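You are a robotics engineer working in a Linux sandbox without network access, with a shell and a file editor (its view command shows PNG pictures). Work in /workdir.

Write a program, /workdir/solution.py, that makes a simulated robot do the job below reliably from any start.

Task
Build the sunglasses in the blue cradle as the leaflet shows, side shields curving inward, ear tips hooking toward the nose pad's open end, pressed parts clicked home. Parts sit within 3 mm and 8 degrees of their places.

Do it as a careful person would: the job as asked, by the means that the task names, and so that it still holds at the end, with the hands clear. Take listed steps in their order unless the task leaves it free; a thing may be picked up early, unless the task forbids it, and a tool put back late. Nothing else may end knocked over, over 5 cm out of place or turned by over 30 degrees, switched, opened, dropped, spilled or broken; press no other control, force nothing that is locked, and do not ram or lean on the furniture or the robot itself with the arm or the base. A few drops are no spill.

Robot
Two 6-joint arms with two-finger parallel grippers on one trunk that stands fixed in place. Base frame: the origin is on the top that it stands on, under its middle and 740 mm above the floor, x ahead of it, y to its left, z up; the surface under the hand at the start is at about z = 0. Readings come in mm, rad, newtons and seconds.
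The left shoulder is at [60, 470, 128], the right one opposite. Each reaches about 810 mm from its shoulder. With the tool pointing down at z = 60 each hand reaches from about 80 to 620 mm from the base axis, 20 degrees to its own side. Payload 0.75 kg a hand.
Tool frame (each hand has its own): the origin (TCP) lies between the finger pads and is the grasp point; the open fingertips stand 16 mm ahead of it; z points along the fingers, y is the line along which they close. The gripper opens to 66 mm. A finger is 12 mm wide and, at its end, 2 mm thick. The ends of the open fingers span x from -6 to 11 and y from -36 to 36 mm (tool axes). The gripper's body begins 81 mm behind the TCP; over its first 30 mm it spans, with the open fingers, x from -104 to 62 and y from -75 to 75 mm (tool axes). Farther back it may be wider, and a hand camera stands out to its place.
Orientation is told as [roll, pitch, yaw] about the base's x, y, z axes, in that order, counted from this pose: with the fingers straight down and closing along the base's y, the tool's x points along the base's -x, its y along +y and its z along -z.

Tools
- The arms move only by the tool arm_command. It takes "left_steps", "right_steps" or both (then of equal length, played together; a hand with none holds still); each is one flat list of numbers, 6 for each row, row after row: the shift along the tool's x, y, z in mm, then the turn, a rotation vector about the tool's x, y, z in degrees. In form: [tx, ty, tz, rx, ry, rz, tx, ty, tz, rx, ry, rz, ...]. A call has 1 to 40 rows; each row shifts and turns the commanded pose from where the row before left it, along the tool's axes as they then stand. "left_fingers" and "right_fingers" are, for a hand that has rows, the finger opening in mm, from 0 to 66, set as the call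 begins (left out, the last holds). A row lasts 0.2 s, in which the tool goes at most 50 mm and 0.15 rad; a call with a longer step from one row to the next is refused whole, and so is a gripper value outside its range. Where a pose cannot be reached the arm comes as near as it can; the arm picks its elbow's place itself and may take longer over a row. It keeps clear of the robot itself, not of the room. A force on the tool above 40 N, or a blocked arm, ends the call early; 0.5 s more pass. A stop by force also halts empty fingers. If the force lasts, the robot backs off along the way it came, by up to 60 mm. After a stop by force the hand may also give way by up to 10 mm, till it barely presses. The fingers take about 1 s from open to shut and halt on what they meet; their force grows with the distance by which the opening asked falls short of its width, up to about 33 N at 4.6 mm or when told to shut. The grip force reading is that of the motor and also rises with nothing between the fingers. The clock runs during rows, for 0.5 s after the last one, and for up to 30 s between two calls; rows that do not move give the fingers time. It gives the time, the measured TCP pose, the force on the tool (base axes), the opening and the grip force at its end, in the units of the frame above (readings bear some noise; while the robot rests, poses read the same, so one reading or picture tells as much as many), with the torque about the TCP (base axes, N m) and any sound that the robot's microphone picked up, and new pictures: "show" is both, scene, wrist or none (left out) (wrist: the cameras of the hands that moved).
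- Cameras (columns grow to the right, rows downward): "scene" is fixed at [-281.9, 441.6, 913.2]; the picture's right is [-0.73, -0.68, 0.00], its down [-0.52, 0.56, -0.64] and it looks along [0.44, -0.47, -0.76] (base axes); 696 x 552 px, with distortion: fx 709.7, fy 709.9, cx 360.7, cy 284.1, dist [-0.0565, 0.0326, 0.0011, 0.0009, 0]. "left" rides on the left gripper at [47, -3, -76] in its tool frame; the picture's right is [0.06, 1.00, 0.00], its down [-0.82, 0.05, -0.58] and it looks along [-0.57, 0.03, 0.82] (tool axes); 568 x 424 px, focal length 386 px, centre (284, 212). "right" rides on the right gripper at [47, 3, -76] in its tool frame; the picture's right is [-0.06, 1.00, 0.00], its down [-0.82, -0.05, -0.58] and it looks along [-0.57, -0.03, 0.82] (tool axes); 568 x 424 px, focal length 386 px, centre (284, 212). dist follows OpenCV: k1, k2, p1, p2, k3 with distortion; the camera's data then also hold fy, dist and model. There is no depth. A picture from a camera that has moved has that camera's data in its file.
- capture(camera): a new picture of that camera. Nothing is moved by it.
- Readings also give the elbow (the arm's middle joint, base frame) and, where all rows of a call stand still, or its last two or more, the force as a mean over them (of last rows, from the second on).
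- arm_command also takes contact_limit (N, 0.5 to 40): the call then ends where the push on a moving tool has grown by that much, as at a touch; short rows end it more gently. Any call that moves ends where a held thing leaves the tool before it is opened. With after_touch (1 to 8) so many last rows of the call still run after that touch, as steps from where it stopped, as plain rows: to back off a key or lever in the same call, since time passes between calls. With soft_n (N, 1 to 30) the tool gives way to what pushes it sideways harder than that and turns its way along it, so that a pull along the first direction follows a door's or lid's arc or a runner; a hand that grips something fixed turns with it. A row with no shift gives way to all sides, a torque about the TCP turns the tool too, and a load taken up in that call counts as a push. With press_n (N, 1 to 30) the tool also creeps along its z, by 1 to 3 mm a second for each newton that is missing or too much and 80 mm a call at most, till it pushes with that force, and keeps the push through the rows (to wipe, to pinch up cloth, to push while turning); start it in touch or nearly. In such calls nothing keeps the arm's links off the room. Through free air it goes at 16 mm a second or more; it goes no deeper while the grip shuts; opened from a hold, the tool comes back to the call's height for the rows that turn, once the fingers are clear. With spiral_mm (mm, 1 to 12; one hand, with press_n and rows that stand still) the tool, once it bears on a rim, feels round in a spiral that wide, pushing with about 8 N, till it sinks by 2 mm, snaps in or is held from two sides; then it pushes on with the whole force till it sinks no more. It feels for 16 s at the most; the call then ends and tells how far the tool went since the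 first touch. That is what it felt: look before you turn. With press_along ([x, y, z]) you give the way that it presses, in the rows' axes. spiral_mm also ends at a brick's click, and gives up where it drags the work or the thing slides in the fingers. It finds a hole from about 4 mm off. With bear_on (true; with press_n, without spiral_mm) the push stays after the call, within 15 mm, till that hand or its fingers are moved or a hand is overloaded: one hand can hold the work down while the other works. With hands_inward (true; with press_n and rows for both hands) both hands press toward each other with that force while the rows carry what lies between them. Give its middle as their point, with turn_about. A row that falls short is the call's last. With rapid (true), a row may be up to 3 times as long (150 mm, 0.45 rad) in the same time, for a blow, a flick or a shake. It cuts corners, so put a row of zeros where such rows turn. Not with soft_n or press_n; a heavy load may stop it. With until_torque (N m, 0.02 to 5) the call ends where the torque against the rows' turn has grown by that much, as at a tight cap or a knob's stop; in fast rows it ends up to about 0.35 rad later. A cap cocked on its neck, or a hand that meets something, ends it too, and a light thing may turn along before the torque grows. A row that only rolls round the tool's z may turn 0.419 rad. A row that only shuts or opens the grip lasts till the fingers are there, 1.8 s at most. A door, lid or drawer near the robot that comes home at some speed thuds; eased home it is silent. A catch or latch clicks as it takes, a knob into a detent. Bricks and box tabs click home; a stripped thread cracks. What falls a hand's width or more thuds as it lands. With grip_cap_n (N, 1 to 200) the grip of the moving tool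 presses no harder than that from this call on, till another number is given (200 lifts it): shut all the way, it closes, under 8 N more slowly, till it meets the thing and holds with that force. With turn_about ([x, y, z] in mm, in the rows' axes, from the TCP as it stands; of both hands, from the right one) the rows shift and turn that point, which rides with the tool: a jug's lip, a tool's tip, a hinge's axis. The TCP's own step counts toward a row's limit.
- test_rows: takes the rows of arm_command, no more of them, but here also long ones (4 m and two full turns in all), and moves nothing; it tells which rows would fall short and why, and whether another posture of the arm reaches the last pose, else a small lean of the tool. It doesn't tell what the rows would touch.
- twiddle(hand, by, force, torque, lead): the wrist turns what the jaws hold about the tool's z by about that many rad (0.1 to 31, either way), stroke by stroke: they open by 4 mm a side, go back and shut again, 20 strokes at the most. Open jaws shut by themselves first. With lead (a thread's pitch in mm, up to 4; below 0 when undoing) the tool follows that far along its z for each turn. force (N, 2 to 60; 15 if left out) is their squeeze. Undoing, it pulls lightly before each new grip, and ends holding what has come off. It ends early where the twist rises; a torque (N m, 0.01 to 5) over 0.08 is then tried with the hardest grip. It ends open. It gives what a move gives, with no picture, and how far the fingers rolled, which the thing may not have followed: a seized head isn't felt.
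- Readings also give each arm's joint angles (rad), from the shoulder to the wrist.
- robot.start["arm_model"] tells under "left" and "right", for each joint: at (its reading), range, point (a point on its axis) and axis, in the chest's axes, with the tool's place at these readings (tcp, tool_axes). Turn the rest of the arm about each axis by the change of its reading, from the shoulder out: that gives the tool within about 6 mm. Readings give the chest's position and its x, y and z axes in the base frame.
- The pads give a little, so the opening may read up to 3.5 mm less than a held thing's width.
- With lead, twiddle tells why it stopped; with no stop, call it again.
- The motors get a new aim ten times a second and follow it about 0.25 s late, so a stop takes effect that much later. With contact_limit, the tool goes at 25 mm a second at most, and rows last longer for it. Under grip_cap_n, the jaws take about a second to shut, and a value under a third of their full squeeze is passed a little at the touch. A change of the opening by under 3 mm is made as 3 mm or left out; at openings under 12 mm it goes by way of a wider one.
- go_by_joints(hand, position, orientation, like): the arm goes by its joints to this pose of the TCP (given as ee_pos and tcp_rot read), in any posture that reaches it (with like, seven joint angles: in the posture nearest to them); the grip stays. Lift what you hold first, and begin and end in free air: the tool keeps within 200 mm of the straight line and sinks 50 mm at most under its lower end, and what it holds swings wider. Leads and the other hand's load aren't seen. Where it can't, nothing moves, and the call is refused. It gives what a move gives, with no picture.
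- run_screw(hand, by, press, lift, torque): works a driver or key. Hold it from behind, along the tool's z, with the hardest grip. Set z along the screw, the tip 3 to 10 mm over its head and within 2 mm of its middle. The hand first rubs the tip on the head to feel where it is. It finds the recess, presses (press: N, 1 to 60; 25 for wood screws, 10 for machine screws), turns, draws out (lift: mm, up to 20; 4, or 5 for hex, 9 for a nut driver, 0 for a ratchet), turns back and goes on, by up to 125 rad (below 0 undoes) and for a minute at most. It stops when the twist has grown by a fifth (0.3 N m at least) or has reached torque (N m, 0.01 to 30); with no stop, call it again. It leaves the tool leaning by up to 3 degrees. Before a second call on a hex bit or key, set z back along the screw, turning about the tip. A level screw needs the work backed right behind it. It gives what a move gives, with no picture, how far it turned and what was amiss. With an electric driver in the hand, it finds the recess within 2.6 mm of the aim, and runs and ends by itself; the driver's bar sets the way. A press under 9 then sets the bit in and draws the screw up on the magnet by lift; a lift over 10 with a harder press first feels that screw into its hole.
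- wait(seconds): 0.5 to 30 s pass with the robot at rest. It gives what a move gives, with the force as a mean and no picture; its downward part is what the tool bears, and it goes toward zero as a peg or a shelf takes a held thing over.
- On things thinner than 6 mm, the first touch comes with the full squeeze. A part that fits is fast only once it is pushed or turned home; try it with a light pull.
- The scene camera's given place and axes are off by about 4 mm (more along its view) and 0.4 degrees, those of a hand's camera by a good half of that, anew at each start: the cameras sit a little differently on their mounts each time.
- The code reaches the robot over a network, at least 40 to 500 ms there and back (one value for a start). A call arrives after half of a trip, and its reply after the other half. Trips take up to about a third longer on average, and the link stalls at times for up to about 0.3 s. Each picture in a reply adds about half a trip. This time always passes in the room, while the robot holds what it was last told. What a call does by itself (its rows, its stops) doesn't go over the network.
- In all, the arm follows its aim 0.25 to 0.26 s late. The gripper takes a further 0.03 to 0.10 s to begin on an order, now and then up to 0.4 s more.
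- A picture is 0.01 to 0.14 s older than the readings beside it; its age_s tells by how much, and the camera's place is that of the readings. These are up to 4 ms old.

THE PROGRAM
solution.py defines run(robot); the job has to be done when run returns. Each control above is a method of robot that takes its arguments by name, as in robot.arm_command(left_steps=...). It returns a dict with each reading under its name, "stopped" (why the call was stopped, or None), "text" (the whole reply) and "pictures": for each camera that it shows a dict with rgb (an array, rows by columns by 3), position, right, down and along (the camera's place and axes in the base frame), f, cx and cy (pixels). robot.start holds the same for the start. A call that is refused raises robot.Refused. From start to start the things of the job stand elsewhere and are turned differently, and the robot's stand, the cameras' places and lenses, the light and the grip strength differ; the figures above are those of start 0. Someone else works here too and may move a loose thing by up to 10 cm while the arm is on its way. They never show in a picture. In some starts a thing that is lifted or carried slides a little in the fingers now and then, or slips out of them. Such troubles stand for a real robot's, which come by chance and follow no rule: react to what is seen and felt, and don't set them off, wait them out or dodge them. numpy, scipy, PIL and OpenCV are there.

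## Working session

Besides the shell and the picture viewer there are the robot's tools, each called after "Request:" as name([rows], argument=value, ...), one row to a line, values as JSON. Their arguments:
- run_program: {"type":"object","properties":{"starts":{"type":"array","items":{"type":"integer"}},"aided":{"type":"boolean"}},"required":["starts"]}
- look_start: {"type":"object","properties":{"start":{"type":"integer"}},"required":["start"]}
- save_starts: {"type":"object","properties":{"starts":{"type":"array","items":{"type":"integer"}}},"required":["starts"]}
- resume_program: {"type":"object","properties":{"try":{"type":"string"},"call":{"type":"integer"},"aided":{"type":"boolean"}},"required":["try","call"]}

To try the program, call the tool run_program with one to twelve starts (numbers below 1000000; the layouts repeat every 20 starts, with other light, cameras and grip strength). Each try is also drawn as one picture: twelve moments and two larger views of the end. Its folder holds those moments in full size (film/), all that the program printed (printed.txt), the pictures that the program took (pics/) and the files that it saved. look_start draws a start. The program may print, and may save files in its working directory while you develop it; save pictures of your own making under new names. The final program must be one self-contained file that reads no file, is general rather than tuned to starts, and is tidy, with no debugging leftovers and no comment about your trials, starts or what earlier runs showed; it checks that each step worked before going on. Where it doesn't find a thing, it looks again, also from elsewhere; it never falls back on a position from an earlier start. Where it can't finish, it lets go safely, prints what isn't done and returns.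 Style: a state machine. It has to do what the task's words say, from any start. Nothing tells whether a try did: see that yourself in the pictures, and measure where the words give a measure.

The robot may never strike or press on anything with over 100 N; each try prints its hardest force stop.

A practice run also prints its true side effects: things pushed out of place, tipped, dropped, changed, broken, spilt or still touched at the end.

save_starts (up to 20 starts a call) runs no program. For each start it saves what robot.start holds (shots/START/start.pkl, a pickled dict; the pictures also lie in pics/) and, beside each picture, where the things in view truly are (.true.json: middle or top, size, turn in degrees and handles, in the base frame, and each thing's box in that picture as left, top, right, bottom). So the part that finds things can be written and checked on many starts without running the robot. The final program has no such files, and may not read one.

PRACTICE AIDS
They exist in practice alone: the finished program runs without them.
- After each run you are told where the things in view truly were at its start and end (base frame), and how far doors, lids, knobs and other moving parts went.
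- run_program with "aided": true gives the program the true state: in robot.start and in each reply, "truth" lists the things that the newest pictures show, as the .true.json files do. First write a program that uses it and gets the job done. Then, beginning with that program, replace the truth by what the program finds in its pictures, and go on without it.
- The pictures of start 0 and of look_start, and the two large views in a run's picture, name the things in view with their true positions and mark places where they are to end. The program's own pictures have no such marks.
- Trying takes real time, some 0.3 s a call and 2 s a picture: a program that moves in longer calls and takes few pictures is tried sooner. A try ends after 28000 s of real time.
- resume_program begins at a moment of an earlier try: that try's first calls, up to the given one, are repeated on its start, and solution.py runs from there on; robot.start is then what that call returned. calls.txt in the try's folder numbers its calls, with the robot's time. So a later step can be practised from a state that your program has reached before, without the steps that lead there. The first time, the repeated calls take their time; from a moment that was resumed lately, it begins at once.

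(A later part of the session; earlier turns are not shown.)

View /tmp/a.png

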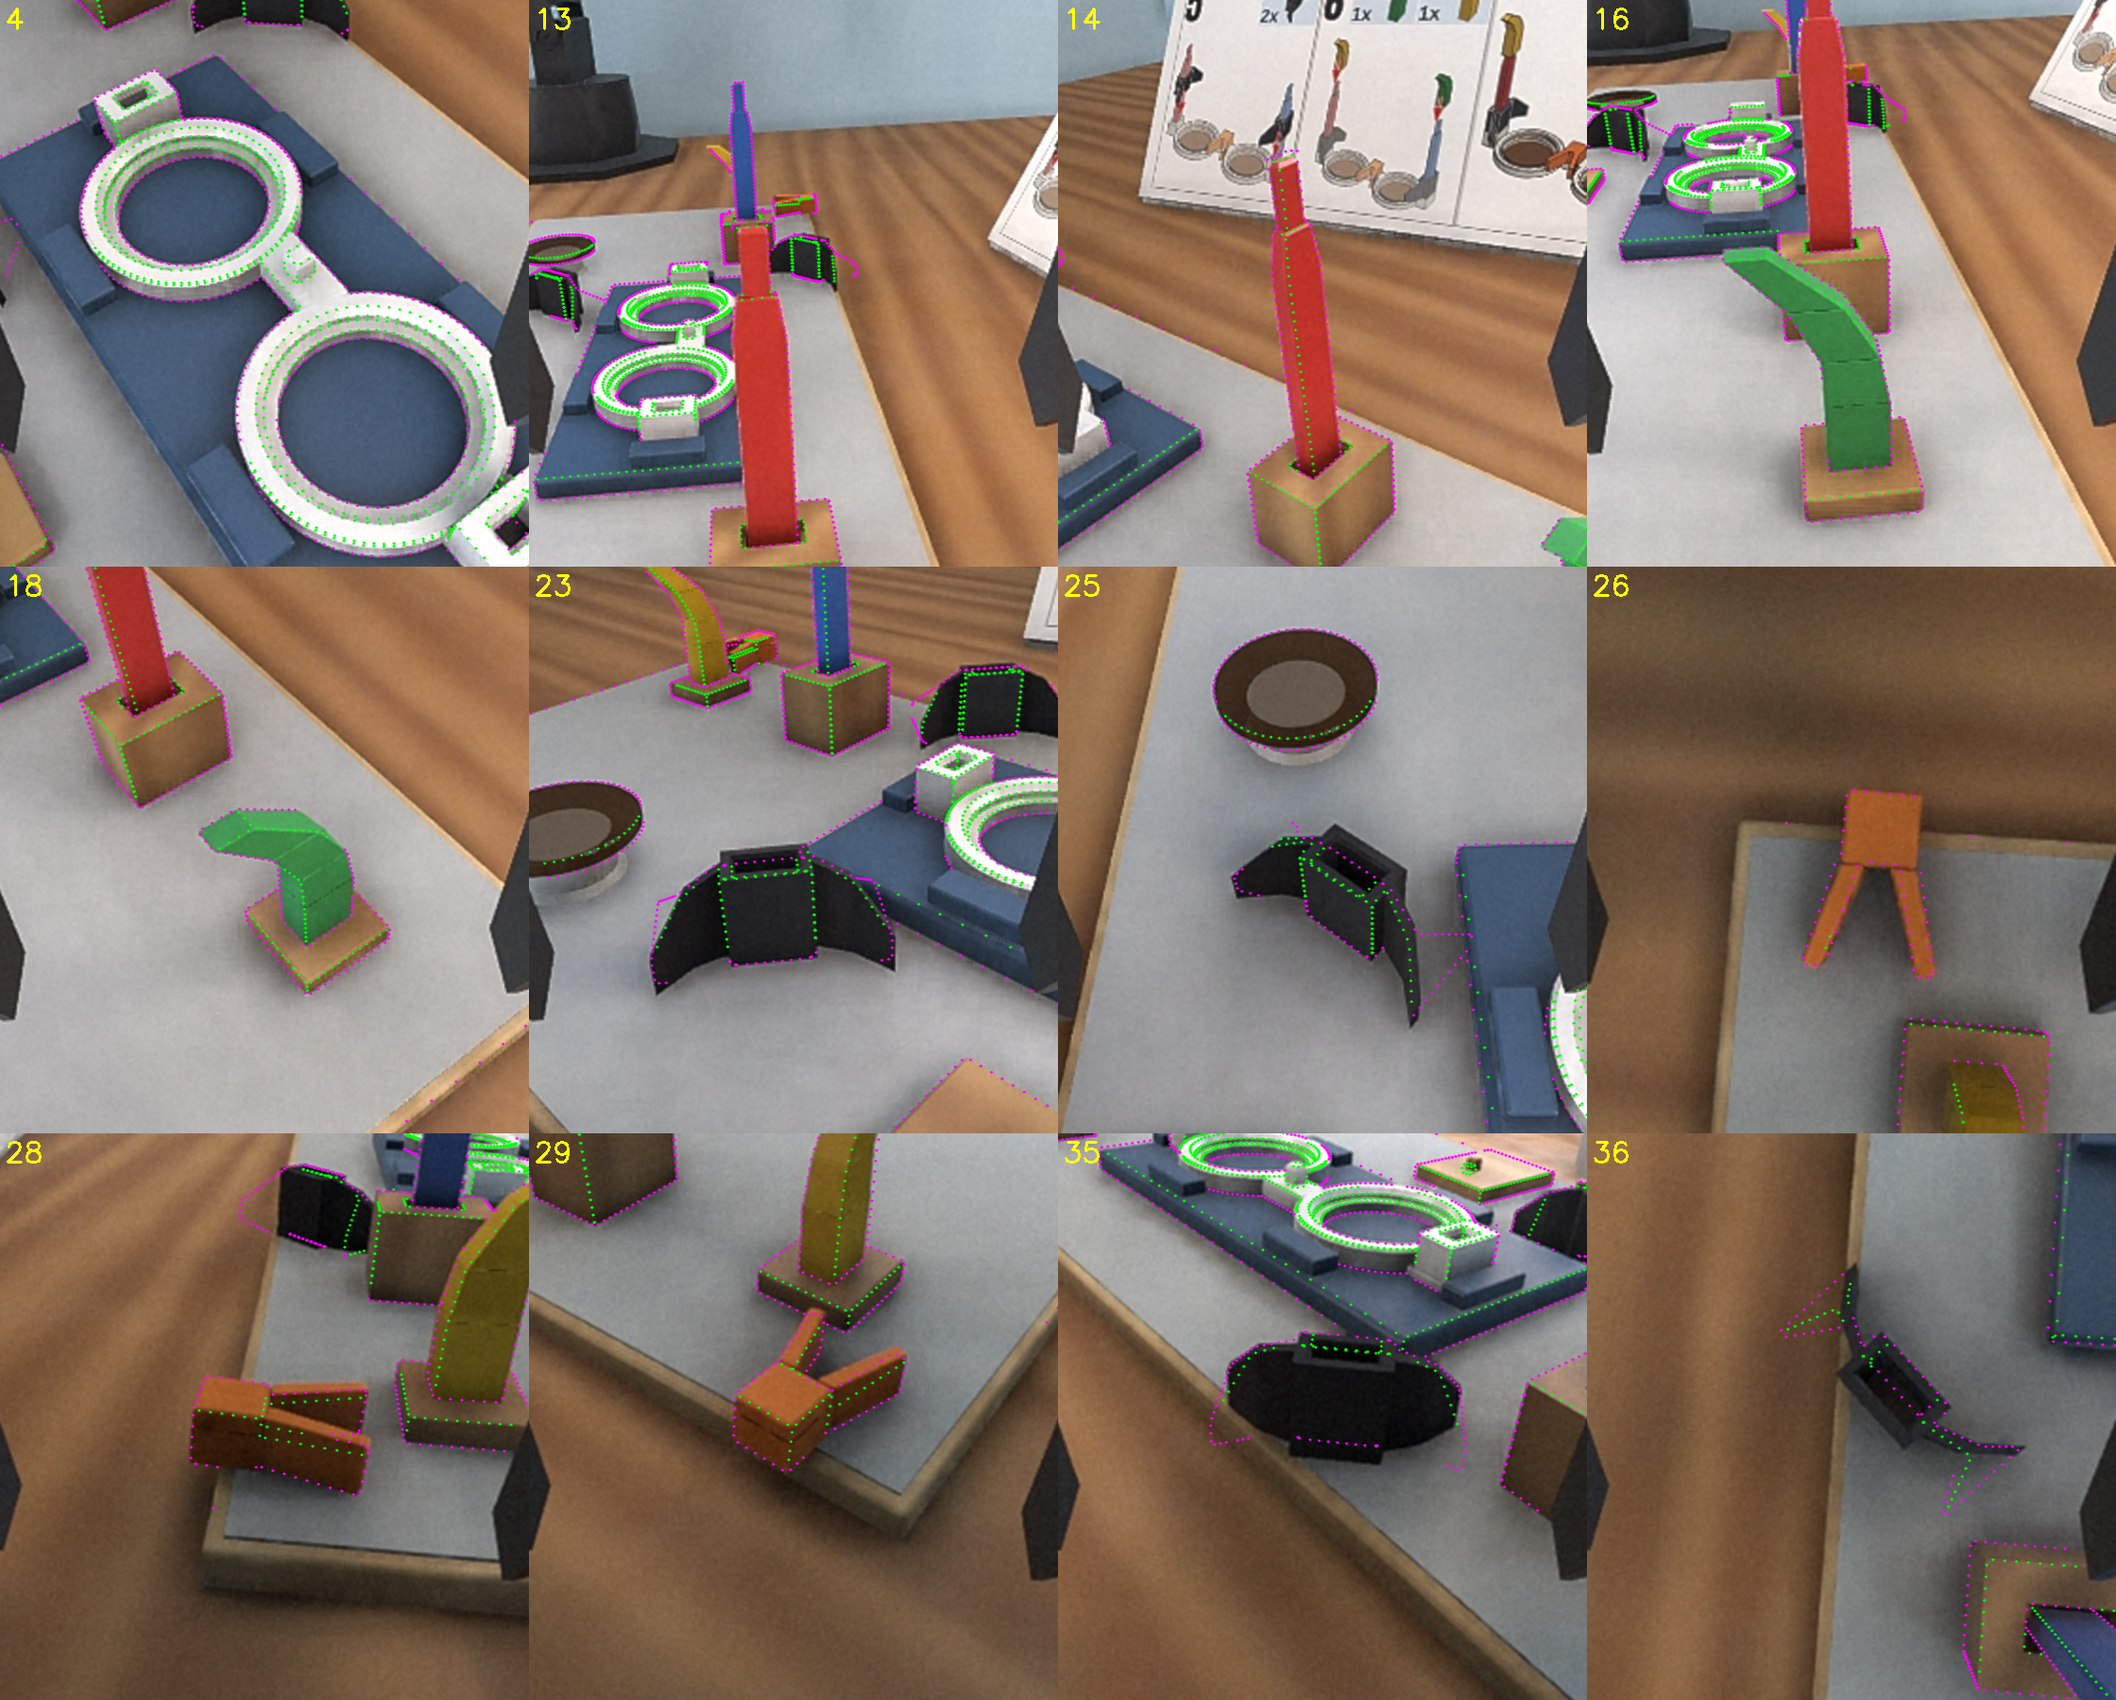

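```bash
cd /workdir; ls; ls dev runs; cat dev/lib0.py; cat dev/eng0.py
```

```text
dev
pics
runs
shots
solution.py
start0
dev:
ba.py
crop.py
eng0.py
grid.py
lib0.py
mont.py
par0.py

runs:
002_start7
003_start0
004_start0
005_start0
006_start0
import numpy as np, pickle, time
from scipy.spatial.transform import Rotation as Rot
R0=np.diag([-1.,1,-1])
def rpy2R(r): return Rot.from_euler('xyz',r).as_matrix()@R0
def R2rpy(R): return Rot.from_matrix(R@R0.T).as_euler('xyz')
def deg(r,p,y): return rpy2R(np.radians([r,p,y]))
class Bot:
    def __init__(s,robot):
        s.r=robot; s.last=robot.start; s.log=[]
        s.cmd={h:s.meas(h) for h in('left','right')}
    def meas(s,h):
        return np.array(s.last[h+'_ee_pos'],float),rpy2R(s.last[h+'_tcp_rot'])
    def rows(s,h,p,R,step=40,rot=0.13):
        p0,Ra=s.cmd[h]; p=np.array(p,float)
        rv=Rot.from_matrix(Ra.T@R).as_rotvec()
        n=int(max(1,np.ceil(np.linalg.norm(p-p0)/step),np.ceil(np.linalg.norm(rv)/rot)))
        out=[];Rc=Ra
        for i in range(n):
            out+=list(Rc.T@(p-p0)/n)+list(np.degrees(rv/n)); Rc=Rc@Rot.from_rotvec(rv/n).as_matrix()
        return [float(v) for v in out]
    def go(s,h,p,R,step=40,rot=0.13,hold=1,fingers=None,tag='',**kw):
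        rows=s.rows(h,p,R,step,rot)+[0.]*6*hold
        while rows:
            a={h+'_steps':rows[:240]}; rows=rows[240:]
            if fingers is not None: a[h+'_fingers']=fingers
            a.update(kw)
            s.last=s.r.arm_command(**a)
        s.cmd[h]=(np.array(p,float),R)
        pm,Rm=s.meas(h)
        print(tag,h,'cmd',np.round(p,1),'err',np.round(pm-p,1),'rot err',np.round(np.degrees(Rot.from_matrix(Rm@R.T).as_rotvec()),2),'F',s.last[h+'_force'],'gap',s.last[h+'_finger_gap'],'stop',s.last['stopped'],'t',s.last['time_s'])
        s.log.append((tag,h,s.cmd[h],s.last))
        return s.last
    def save(s):
        pickle.dump(s.log,open('log.pkl','wb'))
CAM=np.array([47,0,-76.]); ALONG=np.array([-0.57,0,0.82])
def look(target,dist,yaw,pitch):
    """tool pose with the camera axis through target; pitch is the tool's pitch"""
    R=deg(0,pitch,yaw)
    return np.array(target)-R@(CAM+ALONG*dist),R
def Ry(a): c,s=np.cos(a),np.sin(a); return np.array([[c,0,s],[0,1,0],[-s,0,c]])
def Rz(a): c,s=np.cos(a),np.sin(a); return np.array([[c,-s,0],[s,c,0],[0,0,1]])
def Rx(a): c,s=np.cos(a),np.sin(a); return np.array([[1,0,0],[0,c,-s],[0,s,c]])
SH={'left':np.array([60,470,128.]),'right':np.array([60,-470,128.])}; SG={'left':-1,'right':1}
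UA=np.array([59.55,0,300.]); FA=300.; HL=199.7
def FK(h,q):
    s=SG[h]; A=Rz(s*q[0])@Ry(q[1]); B=A@Ry(q[2]); R=B@Rz(s*q[3])@Ry(q[4])@Rz(s*q[5])
    return SH[h]+A@UA+B[:,2]*FA+R[:,2]*HL,R
def IK(h,p,R):
    s=SG[h]; w=np.array(p)-R[:,2]*HL-SH[h]
    a=np.arctan2(w[1],w[0]); r=np.hypot(w[0],w[1]); d=np.linalg.norm(w); L=np.linalg.norm(UA); off=np.arctan2(UA[0],UA[2])
    c=(d*d-L*L-FA*FA)/(2*L*FA)
    if abs(c)>1: return None
    e=np.arccos(c); q2=np.arctan2(r,w[2])-np.arctan2(FA*np.sin(e),L+FA*np.cos(e))-off; q3=e+off
    M=(Rz(a)@Ry(q2+q3)).T@R
    q5=np.arccos(np.clip(M[2,2],-1,1)); q4=np.arctan2(M[1,2],M[0,2]); q6=np.arctan2(M[2,1],-M[2,0])
    return np.array([s*a,q2,q3,s*q4,q5,s*q6])
def ok(h,p,R):
    q=IK(h,p,R)
    return q is not None and q[2]>0.3 and q[1]<1.2 and abs(q[3])<2.9 and q[4]<2.15 and abs(q[5])<2.95
def joints(r,h): return np.delete(np.array(r[h+'_joint angles']),2)
import numpy as np, cv2, json
from scipy.spatial import ConvexHull
from scipy.spatial.transform import Rotation as Rot
from scipy.optimize import least_squares
from PIL import Image
COL={'white':(225,222,220),'cradle':(60,85,125),'mat':(170,170,172),'wood':(175,125,75),'black':(30,30,32),'finger':(50,50,54),
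     'red':(205,55,55),'blue':(45,85,175),'green':(60,160,80),'yellow':(190,160,35),'orange':(200,95,30),'lens':(70,42,25),'table':(150,100,60)}
MAT=list(COL); COLS=np.array([COL[m] for m in MAT],float)
def T(R=None,p=(0,0,0)):
    M=np.eye(4); M[:3,3]=p
    if R is not None: M[:3,:3]=R
    return M
def inv(M): return T(M[:3,:3].T,-M[:3,:3].T@M[:3,3])
def ap(M,P): return np.asarray(P)@M[:3,:3].T+M[:3,3]
def ex(v): return T(Rot.from_rotvec(v[3:]).as_matrix(),v[:3])
def rect(x0,x1,y0,y1,z): return np.array([[x0,y0,z],[x1,y0,z],[x1,y1,z],[x0,y1,z]],float)
def loft(a,b,m,edges='abv'): return (np.vstack([a,b]),m,edges)
def box(x0,x1,y0,y1,z0,z1,m,edges='abv'): return loft(rect(x0,x1,y0,y1,z0),rect(x0,x1,y0,y1,z1),m,edges)
def tube(o0,o1,i0,i1,m):
    """four walls between outer rectangles o0,o1 and inner ones i0,i1"""
    return [loft(np.array([o0[k],o0[(k+1)%4],i0[(k+1)%4],i0[k]]),np.array([o1[k],o1[(k+1)%4],i1[(k+1)%4],i1[k]]),m) for k in range(4)]
def ring(c,prof,m,n=24,ph=0):
    out=[]; prof=np.array(prof,float)
    for k in range(n):
        s=[np.c_[c[0]+prof[:,0]*np.cos(a),c[1]+prof[:,0]*np.sin(a),prof[:,1]] for a in (2*np.pi*(k+ph)/n,2*np.pi*(k+1+ph)/n)]
        out.append(loft(s[0],s[1],m,'v'))
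    return out
def disc(c,r,z0,z1,m,n=32):
    a=np.arange(n)*2*np.pi/n
    return loft(*[np.c_[c[0]+r*np.cos(a),c[1]+r*np.sin(a),np.full(n,z)] for z in(z0,z1)],m,'ab')
class Shape:
    def __init__(s,solids,step=2.0):
        s.solids=solids; s.V=np.vstack([v for v,m,e in solids])
        s.planes=[];s.cen=[];s.rad=[];s.mat=[]; I=[];o=0
        for si,(v,m,e) in enumerate(solids):
            eq=ConvexHull(v).equations; s.planes.append(eq[np.unique(np.round(eq,5),axis=0,return_index=True)[1]])
            c=v.mean(0); s.cen.append(c); s.rad.append(np.linalg.norm(v-c,axis=1).max()); s.mat.append(MAT.index(m))
            n=len(v)//2; E=[]
            if 'a' in e: E+=[(k,(k+1)%n) for k in range(n)]
            if 'b' in e: E+=[(n+k,n+(k+1)%n) for k in range(n)]
            if 'v' in e: E+=[(k,n+k) for k in range(n)]
            for i,j in E:
                L=np.linalg.norm(v[i]-v[j])
                if L<0.8: continue
                k=int(min(30,max(1,round(L/step))))
                I+=[(o+i,o+j,(t+.5)/k,si) for t in range(k)]
            o+=len(v)
        I=np.array(I).reshape(-1,4); s.i=I[:,0].astype(int); s.j=I[:,1].astype(int); s.t=I[:,2:3]; s.sid=I[:,3].astype(int)
        s.P=s.V[s.i]*(1-s.t)+s.V[s.j]*s.t; D=s.V[s.j]-s.V[s.i]; s.D=D/np.linalg.norm(D,axis=1,keepdims=True)
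        s.cen=np.array(s.cen); s.rad=np.array(s.rad)
def cast(scene,d):
    """scene: list of (shape, pose in camera); d rays with z=1"""
    N=len(d); dep=np.full(N,1e4); obj=np.full(N,-1); mat=np.full(N,-1); nrm=np.zeros((N,3))
    u=d/np.linalg.norm(d,axis=1,keepdims=True)
    for k,(sh,M) in enumerate(scene):
        Mi=inv(M); o=Mi[:3,3]; dl=d@M[:3,:3]
        C=ap(M,sh.cen); near=(u@C.T)**2>=(C**2).sum(1)-sh.rad**2
        for si in np.nonzero(near.any(0))[0]:
            ix=np.nonzero(near[:,si])[0]; pl=sh.planes[si]
            den=dl[ix]@pl[:,:3].T; den[np.abs(den)<1e-12]=1e-12; t=-(pl[:,:3]@o+pl[:,3])/den
            tin=np.where(den<0,t,-1e9); f=tin.argmax(1); t0=tin[np.arange(len(ix)),f]; t1=np.where(den>0,t,1e9).min(1)
            h=(t0<=t1)&(t0>0)&(t0<dep[ix]); ih=ix[h]
            dep[ih]=t0[h]; obj[ih]=k; mat[ih]=sh.mat[si]; nrm[ih]=pl[f[h],:3]@M[:3,:3].T
    return dep,obj,mat,nrm
class Pic:
    def __init__(s,rgb,d):
        s.rgb=rgb; s.img=cv2.GaussianBlur(rgb.astype(np.float32),(0,0),0.7); s.f=d['f']; s.c=np.array([d['cx'],d['cy']])-0.5
        R=np.array([d['right'],d['down'],d['along']]).T; U,_,Vt=np.linalg.svd(R); s.read=T(U@Vt,d['position'])
    def proj(s,P): return P[:,:2]/P[:,2:]*s.f+s.c
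    def rays(s,uv): return np.c_[(np.asarray(uv)-s.c)/s.f,np.ones(len(uv))]
def load(f):
    return Pic(np.array(Image.open(f).convert('RGB')),json.load(open(f[:-4]+'.json')))
def edges(pic,scene,k,crease=True):
    sh,M=scene[k]; P=ap(M,sh.P); ok=P[:,2]>15
    uv=pic.proj(np.where(ok[:,None],P,1)); H,W=pic.img.shape[:2]
    ok&=(uv[:,0]>4)&(uv[:,0]<W-5)&(uv[:,1]>4)&(uv[:,1]<H-5)
    ix=np.nonzero(ok)[0]; P=P[ix]; uv=uv[ix]
    t=pic.proj(P+0.1*sh.D[ix]@M[:3,:3].T)-uv; L=np.linalg.norm(t,axis=1,keepdims=True); n=np.c_[-t[:,1],t[:,0]]/np.maximum(L,1e-9)
    dep,obj,mat,nrm=cast(scene,pic.rays(np.vstack([uv-.3*n,uv+.3*n])))
    N=len(ix); dep=dep.reshape(2,N);obj=obj.reshape(2,N);mat=mat.reshape(2,N);nrm=nrm.reshape(2,N,3)
    own=((np.abs(dep-P[:,2])<1.2)&(obj==k)).any(0)&(dep.min(0)>P[:,2]-1.2)
    diff=mat[0]!=mat[1]; cr=((nrm[0]*nrm[1]).sum(1)<0.8)|(np.abs(dep[0]-dep[1])>3)
    keep=own&(diff|(cr&crease))&(L[:,0]>0.025*pic.f/P[:,2])
    ix,uv,n,mat=ix[keep],uv[keep],n[keep],mat[:,keep]
    _,o2,m2,_=cast(scene,pic.rays(np.vstack([uv-2*n,uv+2*n]))); m2=m2.reshape(2,-1)
    keep=(m2==mat).all(0)
    return ix[keep],uv[keep],n[keep],mat[:,keep]
def match(pic,uv,n,mat,R):
    s=np.arange(-R-1,R+1.01,.5); t=np.c_[n[:,1],-n[:,0]]
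    pr=0
    for a in(-1,0,1):
        g=(uv[:,None]+s[None,:,None]*n[:,None]+a*t[:,None]).astype(np.float32)
        pr=pr+cv2.remap(pic.img,g[...,0],g[...,1],cv2.INTER_LINEAR,borderMode=cv2.BORDER_REPLICATE)/3
    G=pr[:,2:]-pr[:,:-2]; s=s[1:-1]
    dc=COLS[mat[1]]-COLS[mat[0]]; L=np.linalg.norm(dc,axis=1,keepdims=True); known=(L[:,0]>40)&(mat>=0).all(0)
    mag=np.linalg.norm(G,axis=2)
    cos=(G*(dc/np.maximum(L,1))[:,None]).sum(2)/np.maximum(mag,1e-6)
    sc=np.where(known[:,None],mag*(cos>0.3),mag)
    pk=np.zeros_like(sc,bool); pk[:,1:-1]=(mag[:,1:-1]>=mag[:,:-2])&(mag[:,1:-1]>mag[:,2:])
    w=np.where(pk,np.sqrt(sc)*np.exp(-.5*(s/(0.8*R))**2),0); j=np.clip(w.argmax(1),1,len(s)-2); r=np.arange(len(uv))
    a,b,c=mag[r,j-1],mag[r,j],mag[r,j+1]
    off=s[j]+0.5*np.clip(0.5*(a-c)/np.minimum(a-2*b+c,-1e-6),-.5,.5)
    return off,np.where(w[r,j]>0,b,0)
def draw(pic,scene,sc=2,ks=None,rot=True):
    im=cv2.resize(pic.rgb,None,fx=sc,fy=sc,interpolation=cv2.INTER_CUBIC)
    for k in (ks if ks is not None else range(len(scene))):
        ix,uv,n,mat=edges(pic,scene,k)
        for p,m in zip(uv,mat.T):
            cv2.circle(im,tuple(int(v) for v in ((p+.5)*sc-.5)*16),int(16*0.9),(255,0,255) if m[0]!=m[1] else (0,255,0),-1,cv2.LINE_AA,4)
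    return im[::-1,::-1].copy() if rot else im
def tile(ims,cols,out):
    h=max(i.shape[0] for i in ims); w=max(i.shape[1] for i in ims); rows=(len(ims)+cols-1)//cols
    W=np.zeros((h*rows,w*cols,3),np.uint8)
    for k,i in enumerate(ims): W[h*(k//cols):h*(k//cols)+i.shape[0],w*(k%cols):w*(k%cols)+i.shape[1]]=i
    Image.fromarray(W).save(out)
def coarse(pic,uv,n,mat,R=48,rots=(-4,-2,0,2,4),scales=(0.94,1,1.06),sig=2.5):
    """best image similarity (returned as a camera motion) of the edge samples"""
    im=cv2.GaussianBlur(np.sqrt(pic.img),(0,0),sig)
    gx=cv2.Sobel(im,cv2.CV_32F,1,0)/8; gy=cv2.Sobel(im,cv2.CV_32F,0,1)/8
    pad=R+60; gx=np.pad(gx,((pad,pad),(pad,pad),(0,0)))[::2,::2]; gy=np.pad(gy,((pad,pad),(pad,pad),(0,0)))[::2,::2]
    k=(mat[0]!=mat[1])&(mat>=0).all(0); uv,n,mat=uv[k],n[k],mat[:,k]
    # one sample per image cell
    _,k=np.unique(np.round(uv/5),axis=0,return_index=True); uv,n,mat=uv[k],n[k],mat[:,k]
    dc=np.sqrt(COLS[mat[1]])-np.sqrt(COLS[mat[0]]); dc/=np.linalg.norm(dc,axis=1,keepdims=True); dc=dc.astype(np.float32)
    r=R//2; best=(-1e9,); cen=uv.mean(0)
    W=[]
    big=r+22
    for p,nn,d in zip(uv,n,dc):
        x,y=np.round((p+pad)/2).astype(int)
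        W.append(np.clip((gx[y-big:y+big+1,x-big:x+big+1]*nn[0]+gy[y-big:y+big+1,x-big:x+big+1]*nn[1])@d,-0.15,0.35))
    for a in rots:
        c,s=np.cos(np.radians(a)),np.sin(np.radians(a))
        for sc in scales:
            q=np.clip(np.round((((uv-cen)@np.array([[c,s],[-s,c]]))*sc+cen-uv)/2).astype(int),-22,22)+22
            acc=sum(w[y:y+2*r+1,x:x+2*r+1] for w,(x,y) in zip(W,q))
            j=np.unravel_index(acc.argmax(),acc.shape)
            if acc[j]>best[0]: best=(acc[j],a,sc,2*(j[1]-r),2*(j[0]-r))
    v,a,sc,du,dv=best; c,s=np.cos(np.radians(a)),np.sin(np.radians(a))
    return (lambda u:((u-cen)@np.array([[c,s],[-s,c]]))*sc+cen+[du,dv]),best,len(uv)
def solve(pic,P,n,tgt,w,prior=(10,10,10,.06,.06,.06),c=1.0,D0=None):
    """camera-frame motion D that brings points P onto the lines (tgt, n)"""
    def res(v): 
        r=((pic.proj(ap(ex(v),P))-tgt)*n).sum(1)*w
        return np.r_[np.sign(r)*c*np.sqrt(np.log1p((r/c)**2)),v/np.array(prior)]
    return ex(least_squares(res,np.zeros(6),x_scale=[1,1,1,.01,.01,.01]).x)
def track(pic,mov,fix,do_coarse=True,radii=(8,6,4,3,2),verbose=False):
    D=np.eye(4)
    def get():
        sc=[(s,D@M) for s,M in mov]+fix; E=[edges(pic,sc,k) for k in range(len(mov))]
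        P=np.vstack([ap(sc[k][1],sc[k][0].P[e[0]]) for k,e in enumerate(E)])
        return P,np.vstack([e[1] for e in E]),np.vstack([e[2] for e in E]),np.hstack([e[3] for e in E])
    if do_coarse:
        P,uv,n,mat=get(); f,best,N=coarse(pic,uv,n,mat)
        if verbose: print(best,N)
        D=solve(pic,np.vstack([P,P]),np.repeat(np.eye(2),len(P),0),np.vstack([f(uv)]*2),0.1,c=100)
    for R in radii:
        P,uv,n,mat=get()
        if R>3: k=mat[0]!=mat[1]; P,uv,n,mat=P[k],uv[k],n[k],mat[:,k]
        off,st=match(pic,uv,n,mat,R); w=np.clip(st/20,0,1)
        D=solve(pic,P,n,uv+off[:,None]*n,w,c=R/3)@D
    return D,np.mean((np.abs(off)<0.8)&(st>4))
```

```bash
cd /workdir; cat dev/par0.py; cat dev/ba.py; cat dev/mont.py dev/crop.py dev/grid.py
```

```text
from eng0 import *
P0=dict(
 # frame
 ry=34,Ro=26.5,Rb=25.3,Rc=22.6,Rs=21.3,Rl=18.6,zl=20,zs=22,zt=24,zb=23,
 sx=6,sy=66,shx=9,shy=6,sz=30,hx=4.2,hy=2.2,cx=5.2,cy=3.2,cz=28.5,
 bx0=2,bx1=14,bz=23,px=8,pw=2,pz=27,pz2=28,pw2=1.3,
 # cradle
 kx0=-38,kx1=38,ky=80,tz=21,tw=12,tx0=27.2,tx1=35,ty0=72.7,ty1=80,
 # board
 ox0=-120,ox1=80,oy=250,mi=2,
 ax=35,ayl=137,ayr=-133,ahx=13,ahy=10,az=33,slx=7,sly=3.5,
 ex=35,eyl=205,eyr=-205,ehx=10,ehy=10,ez=15,
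 nx0=-105,nx1=-61,nhy=16,nz=13,npx=-76,npw=1.8,npz=17,
 lx=-75,ly=130,lr=13,lr2=15,
 # finger
 fx0=-1.8,fx1=7.6,fz=16,fs=.085,fk0=.32,fk1=.25,ft=.8,fo=.5,
)
def frame(p):
    S=[]
    for s in(-1,1):
        c=(0,s*p['ry'])
        S+=ring(c,[(p['Rl'],17),(p['Rs'],17),(p['Rs'],p['zl']),(p['Rl'],p['zl'])],'white',32)
        S+=ring(c,[(p['Rs'],17),(p['Ro'],17),(p['Ro'],p['zb']),(p['Rb'],p['zt']),(p['Rc'],p['zt']),(p['Rs'],p['zs'])],'white',32)
        r=lambda a,b,z:rect(p['sx']-a,p['sx']+a,s*p['sy']-b,s*p['sy']+b,z)
        S+=tube(r(p['shx'],p['shy'],17),r(p['shx'],p['shy'],p['cz']),r(p['hx'],p['hy'],17),r(p['hx'],p['hy'],p['cz']),'white')
        S+=tube(r(p['shx'],p['shy'],p['cz']),r(p['shx'],p['shy'],p['sz']),r(p['hx'],p['hy'],p['cz']),r(p['cx'],p['cy'],p['sz']),'white')
        S+=[box(p['sx']-p['shx']+1,p['sx']+p['shx']-1,*sorted((s*56,s*61)),17,21,'white','')]
    S+=[box(p['bx0'],p['bx1'],-12,12,17,p['bz'],'white')]
    r=lambda w,z:rect(p['px']-w,p['px']+w,-w,w,z)
    S+=[loft(r(p['pw'],p['bz']),r(p['pw'],p['pz']),'white'),loft(r(p['pw'],p['pz']),r(p['pw2'],p['pz2']),'white','b')]
    return S
def board(p):
    S=[box(p['kx0'],p['kx1'],-p['ky'],p['ky'],9,17,'cradle')]
    for s in(-1,1):
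        for u in(-1,1): S+=[box(*sorted((u*p['tx0'],u*p['tx1'])),s*p['ry']-p['tw'],s*p['ry']+p['tw'],17,p['tz'],'cradle','')]
        S+=[box(p['sx']-p['tw'],p['sx']+p['tw'],*sorted((s*p['ty0'],s*p['ty1'])),17,p['tz'],'cradle','')]
    S+=[box(p['ox0'],p['ox1'],-p['oy'],p['oy'],0,8.5,'wood','')]
    m=p['mi']; S+=[box(p['ox0']+m,p['ox1']-m,-p['oy']+m,p['oy']-m,8.5,9,'mat','b')]
    for y in(p['ayl'],p['ayr']):
        r=lambda a,b,z:rect(p['ax']-a,p['ax']+a,y-b,y+b,z)
        S+=tube(r(p['ahx'],p['ahy'],9),r(p['ahx'],p['ahy'],p['az']),r(p['slx'],p['sly'],9),r(p['slx'],p['sly'],p['az']),'wood')
    for y in(p['eyl'],p['eyr']): S+=[box(p['ex']-p['ehx'],p['ex']+p['ehx'],y-p['ehy'],y+p['ehy'],9,p['ez'],'wood')]
    S+=[box(p['nx0'],p['nx1'],-p['nhy'],p['nhy'],9,p['nz'],'wood'),box(p['npx']-p['npw'],p['npx']+p['npw'],-p['npw'],p['npw'],p['nz'],p['npz'],'wood')]
    for s in(-1,1): S+=[disc((p['lx'],s*p['ly']),p['lr'],9,21,'mat')[:2]+('',),disc((p['lx'],s*p['ly']),p.get('lR',21),21,p.get('lz',25),'lens')]
    return S
def finger(p,s):
    def sec(z,yo=None):
        d=p['fz']-z; yi=p['fs']*d; yo=yo or p['ft']+p['fo']*d
        return rect(p['fx0']-p['fk0']*d,p['fx1']+p['fk1']*d,s*yi,s*yo,z)
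    S=[loft(sec(p['fz']),sec(-32),'finger','av')]
    S+=[loft(sec(-32),sec(-60,27),'finger','')]
    S+=[loft(*[np.array([[21+10*np.cos(a),s*y,-53+10*np.sin(a)] for a in np.arange(8)*np.pi/4]) for y in(5.5,27)],'finger','')]
    S+=[box(-17,23,*sorted((s*6.5,s*27)),-82,-58,'finger','')]
    return S
P0.update(kx0=-37,kx1=37,ax=35,
 t1=10,t2=78,t3=87,t4=100,t5=101,tx=6,ty=2.5,t3x=4.5,t3y=1.8,t4x=3,t4y=1.5,t5x=2.4,t5y=1.0,t0x=4,t0y=2,
 e0x=7,e0y=4.5,e1z=15,e2z=26,e2a=-7.5,e2b=5.5,e2y=4,e3z=37,e3a=-13.5,e3b=-1.5,e3y=3.5,e4z=48,e4a=-23,e4b=-14,e4y=3,
 wx=9,wy=5.5,wix=6.5,wiy=3,wz=22,w0a=-2.5,w0b=0.5,w0l=0,w0h=22,w1x=18,w1a=2,w1b=4.5,w1l=0,w1h=20,w2x=24.5,w2a=10.5,w2b=12.5,w2l=0,w2h=11,
 qx=5.5,qy=5.5,qz=11,q0a=2.2,q0b=5.5,q0l=0.5,q0h=11,q1x=-24.5,q1a=8,q1b=11,q1l=1,q1h=10.5,
)
def crect(a,b,z): return rect(-a,a,-b,b,z)
def temple(p,m):
    return [loft(crect(p['t0x'],p['t0y'],0),crect(p['t0x'],p['t0y'],p['t1']),m),
     loft(crect(p['tx'],p['ty'],p['t1']),crect(p['tx'],p['ty'],p['t2']),m),
     loft(crect(p['tx'],p['ty'],p['t2']),crect(p['t3x'],p['t3y'],p['t3']),m,'bv'),
     loft(crect(p['t4x'],p['t4y'],p['t3']),crect(p['t4x'],p['t4y'],p['t4']),m,'v'),
     loft(crect(p['t4x'],p['t4y'],p['t4']),crect(p['t5x'],p['t5y'],p['t5']),m,'b')]
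def eartip(p,m):
    s=[crect(p['e0x'],p['e0y'],0),crect(p['e0x'],p['e0y'],p['e1z'])]+[rect(p[f'e{k}a'],p[f'e{k}b'],-p[f'e{k}y'],p[f'e{k}y'],p[f'e{k}z']) for k in(2,3,4)]
    return [loft(a,b,m) for a,b in zip(s,s[1:])]
def yz(x,a,b,l,h): return np.array([[x,a,l],[x,b,l],[x,b,h],[x,a,h]],float)
def shield(p):
    S=tube(crect(p['wx'],p['wy'],0),crect(p['wx'],p['wy'],p['wz']),crect(p['wix'],p['wiy'],0),crect(p['wix'],p['wiy'],p['wz']),'black')
    for s in(-1,1):
        c=[yz(s*p['wx' if k==0 else f'w{k}x'],*[p[f'w{k}{u}'] for u in 'ablh']) for k in range(3)]
        S+=[loft(c[0],c[1],'black','v'),loft(c[1],c[2],'black','bv')]
    return S
def nose(p):
    S=[loft(crect(p['qx'],p['qy'],0),crect(p['qx'],p['qy'],p['qz']),'orange')]
    for s in(-1,1): S+=[loft(yz(-p['qx'],s*p['q0a'],s*p['q0b'],p['q0l'],p['q0h']),yz(p['q1x'],s*p['q1a'],s*p['q1b'],p['q1l'],p['q1h']),'orange','bv')]
    return S
import sys; sys.path.insert(0,'dev')
from par0 import *
from lib0 import rpy2R,Rz
import pickle,glob,time,scipy.sparse as sp, scipy.sparse.linalg as spl
np.set_printoptions(precision=2,suppress=True,linewidth=170)
L=[r for r in pickle.load(open('runs/004_start0/log.pkl','rb')) if r[3].get('pictures')]
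build=dict(frame=frame,board=board,red=lambda p:temple(p,'red'),blue=lambda p:temple(p,'blue'),green=lambda p:eartip(p,'green'),yellow=lambda p:eartip(p,'yellow'),s1=shield,s2=shield,nose=nose)
def sh(c,yaw): R=Rz(np.radians(yaw+90)); return T(R,np.array([c[0]-195,c[1]+30,9])-R@[0,3.5,0])
import os
if os.path.exists('/tmp/ba.pkl'): p,O,C=pickle.load(open('/tmp/ba.pkl','rb')); p={**P0,**p}
else:
  p=dict(P0); C=pickle.load(open('/tmp/init.pkl','rb'))
  O=dict(frame=T(),board=T(),red=T(p=(35,-135,9)),blue=T(p=(35,135,9)),green=T(p=(35,-205,15)),yellow=T(p=(35,205,15)),s1=sh((132,35),50+180),s2=sh((261,64),47+180),nose=T(p=(79.5,223,9)))
pics=[];FX=[];READ=[]
FG=[Shape(finger(P0,s)) for s in(-1,1)]
for tag,h,c,r in L:
    pic=Pic(r['pictures'][h]['rgb'],r['pictures'][h]); H=inv(pic.read)@T(rpy2R(r[h+'_tcp_rot']),r[h+'_ee_pos']); g=r[h+'_finger_gap']-3
    pics.append(pic); FX.append([(FG[0],H@T(p=(0,-g/2,0))),(FG[1],H@T(p=(0,g/2,0)))]); READ.append(inv(pic.read)@T(p=(195,-30,0)))
names=list(build); keys=[k for k in p if k[0]!='f']
tight=dict(ly=130,oy=250,lx=-75,sz=30,az=33,ox0=-120,ox1=80,t5=101,wz=22,e4z=48,qz=11,ax=35,ex=35)
def step(R,use):
    global p
    S={n:Shape(build[n](p)) for n in names}
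    dV={}
    for n in names:
        for ki,k in enumerate(keys):
            V=np.vstack([v for v,m,e in build[n]({**p,k:p[k]+.01})]); d=(V-S[n].V)/.01
            if np.abs(d).max()>0: dV.setdefault(n,[]).append((ki,d[S[n].i]*(1-S[n].t)+d[S[n].j]*S[n].t))
    nP=len(keys); nO=6*len(names); N=nP+nO+6*len(pics); A=np.zeros((N,N)); b=np.zeros(N); q=[]
    for ii,pic in enumerate(pics):
        sc=[(S[n],C[ii]@O[n]) for n in names]+FX[ii]; good=[]
        for k,n in enumerate(names):
            if n=='yellow' and ii>=28: continue
            ix,uv,nn,mat=edges(pic,sc,k)
            if R>3: kk=mat[0]!=mat[1]; ix,uv,nn,mat=ix[kk],uv[kk],nn[kk],mat[:,kk]
            if len(ix)==0: continue
            off,st=match(pic,uv,nn,mat,R); M=sc[k][1]; Pl=S[n].P[ix]; P=ap(M,Pl)
            g=np.c_[nn*pic.f/P[:,2:],-(nn*P[:,:2]).sum(1)*pic.f/P[:,2]**2]; gl=g@M[:3,:3]
            J=np.zeros((len(ix),N)); J[:,nP+nO+6*ii:nP+nO+6*ii+6]=np.c_[g,np.cross(P,g)]
            if ii in use:
                J[:,nP+6*k:nP+6*k+6]=np.c_[gl,np.cross(Pl,gl)]
                for ki,d in dV.get(n,[]): J[:,ki]=(d[ix]*gl).sum(1)
            w=np.clip(st/15,0,1)**2/(1+(off/(R/3))**2)*np.clip(200/P[:,2],0,1)**2
            nz=np.nonzero(np.abs(J).sum(0))[0]; J=J[:,nz]
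            A[np.ix_(nz,nz)]+=J.T@(J*w[:,None]); b[nz]+=J.T@(w*off); good+=list((np.abs(off)<.7)&(st>4))
        q.append(np.mean(good))
        E=C[ii]@inv(READ[ii]); e=np.r_[E[:3,3],Rot.from_matrix(E[:3,:3]).as_rotvec()]; W=1/np.array([6,6,6,.05,.05,.05])**2
        j=nP+nO+6*ii+np.arange(6); A[j,j]+=W; b[j]-=W*e
    for ki,k in enumerate(keys):
        W=1e4 if k in tight else 0.5; A[ki,ki]+=W+.5; b[ki]-=W*(p[k]-tight.get(k,P0[k]))
    for k,n in enumerate(names):
        j=nP+6*k+np.arange(6); W=np.array([.1,.1,1,100,100,100.])
        if n=='board': W=W*1e9
        if n=='frame': W=W*1e9
        if n in('red','blue','green','yellow','s1','s2'): W[2]=1e7
        if n in('green','yellow','s1','s2'): W[3:5]=1e9
        A[j,j]+=W
    x=np.linalg.solve(A,b)
    for ki,k in enumerate(keys): p[k]+=x[ki]
    for k,n in enumerate(names): O[n]=O[n]@ex(x[nP+6*k:nP+6*k+6])
    for ii in range(len(pics)): C[ii]=ex(x[nP+nO+6*ii:nP+nO+6*ii+6])@C[ii]
    return np.array(q),S
if __name__=='__main__':
  for R in [int(a) for a in sys.argv[1:]]:
    q,S=step(R,range(39)); print(R,q.mean())
  print(q); print({k:round(float(p[k]),2) for k in keys})
  for n in names: print(n,O[n][:3,3],np.degrees(Rot.from_matrix(O[n][:3,:3]).as_rotvec()))
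  pickle.dump((p,O,C),open('/tmp/ba.pkl','wb'))
  ims=[draw(pics[i],[(S[n],C[i]@O[n]) for n in names]+FX[i],2,range(len(names)))[130:730,290:850] for i in range(39)]
  for i,im in enumerate(ims): ims[i]=im.copy(); cv2.putText(ims[i],str(i),(5,30),0,1,(255,255,0),2)
  pickle.dump(ims,open('/tmp/ims.pkl','wb'))
  tile([ims[i] for i in(4,13,14,16,18,23,25,26,28,29,35,36)],4,'/tmp/a.png')
import sys
from PIL import Image, ImageDraw
# usage: mont.py out cols scale rot180 files...
out,cols,sc,rot=sys.argv[1],int(sys.argv[2]),float(sys.argv[3]),int(sys.argv[4])
ims=[]
for f in sys.argv[5:]:
    im=Image.open(f).convert('RGB')
    if rot: im=im.rotate(180)
    im=im.resize((int(im.width*sc),int(im.height*sc)),Image.BICUBIC)
    ImageDraw.Draw(im).text((4,4),f.split('/')[-1],fill=(255,255,0))
    ims.append(im)
w=max(i.width for i in ims);h=max(i.height for i in ims)
rows=(len(ims)+cols-1)//cols
W=Image.new('RGB',(w*cols,h*rows))
for k,i in enumerate(ims): W.paste(i,(w*(k%cols),h*(k//cols)))
W.save(out)
import sys
from PIL import Image, ImageDraw
# usage: crop.py out cols scale rot180 file:x0,y0,x1,y1 ...
out,cols,sc,rot=sys.argv[1],int(sys.argv[2]),float(sys.argv[3]),int(sys.argv[4])
ims=[]
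for a in sys.argv[5:]:
    f,b=a.split(':'); b=[int(v) for v in b.split(',')]
    im=Image.open(f).convert('RGB')
    if rot: im=im.rotate(180)
    im=im.crop(b)
    im=im.resize((int(im.width*sc),int(im.height*sc)),Image.BICUBIC)
    ImageDraw.Draw(im).text((4,4),f.split('/')[-1],fill=(255,0,255))
    ims.append(im)
w=max(i.width for i in ims);h=max(i.height for i in ims)
rows=(len(ims)+cols-1)//cols
W=Image.new('RGB',(w*cols,h*rows))
for k,i in enumerate(ims): W.paste(i,(w*(k%cols),h*(k//cols)))
W.save(out)
import sys
from PIL import Image, ImageDraw
# usage: grid.py out cols scale gamma file:x0,y0,x1,y1 ...   (unrotated, with pixel ticks)
out,cols,sc,gm=sys.argv[1],int(sys.argv[2]),float(sys.argv[3]),float(sys.argv[4])
ims=[]
for a in sys.argv[5:]:
    f,b=a.split(':'); b=[int(v) for v in b.split(',')]
    im=Image.open(f).convert('RGB').crop(b).point(lambda v:255*(v/255)**gm)
    im=im.resize((int(im.width*sc),int(im.height*sc)),Image.BICUBIC); d=ImageDraw.Draw(im)
    for x in range((b[0]+19)//20*20,b[2],20):
        d.text(((x+.5-b[0])*sc+2,0),str(x),fill=(255,255,0))
        for y in range((b[1]+19)//20*20,b[3],20):
            u,v=(x+.5-b[0])*sc,(y+.5-b[1])*sc
            d.line([u-2,v,u+2,v],fill=(0,255,255)); d.line([u,v-2,u,v+2],fill=(0,255,255))
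    for y in range((b[1]+19)//20*20,b[3],20): d.text((0,(y+.5-b[1])*sc),str(y),fill=(255,255,0))
    d.text((30,14),f.split('/')[-1],fill=(255,0,255))
    ims.append(im)
w=max(i.width for i in ims);h=max(i.height for i in ims)
rows=(len(ims)+cols-1)//cols
W=Image.new('RGB',(w*cols,h*rows))
for k,i in enumerate(ims): W.paste(i,(w*(k%cols),h*(k//cols)))
W.save(out)
```

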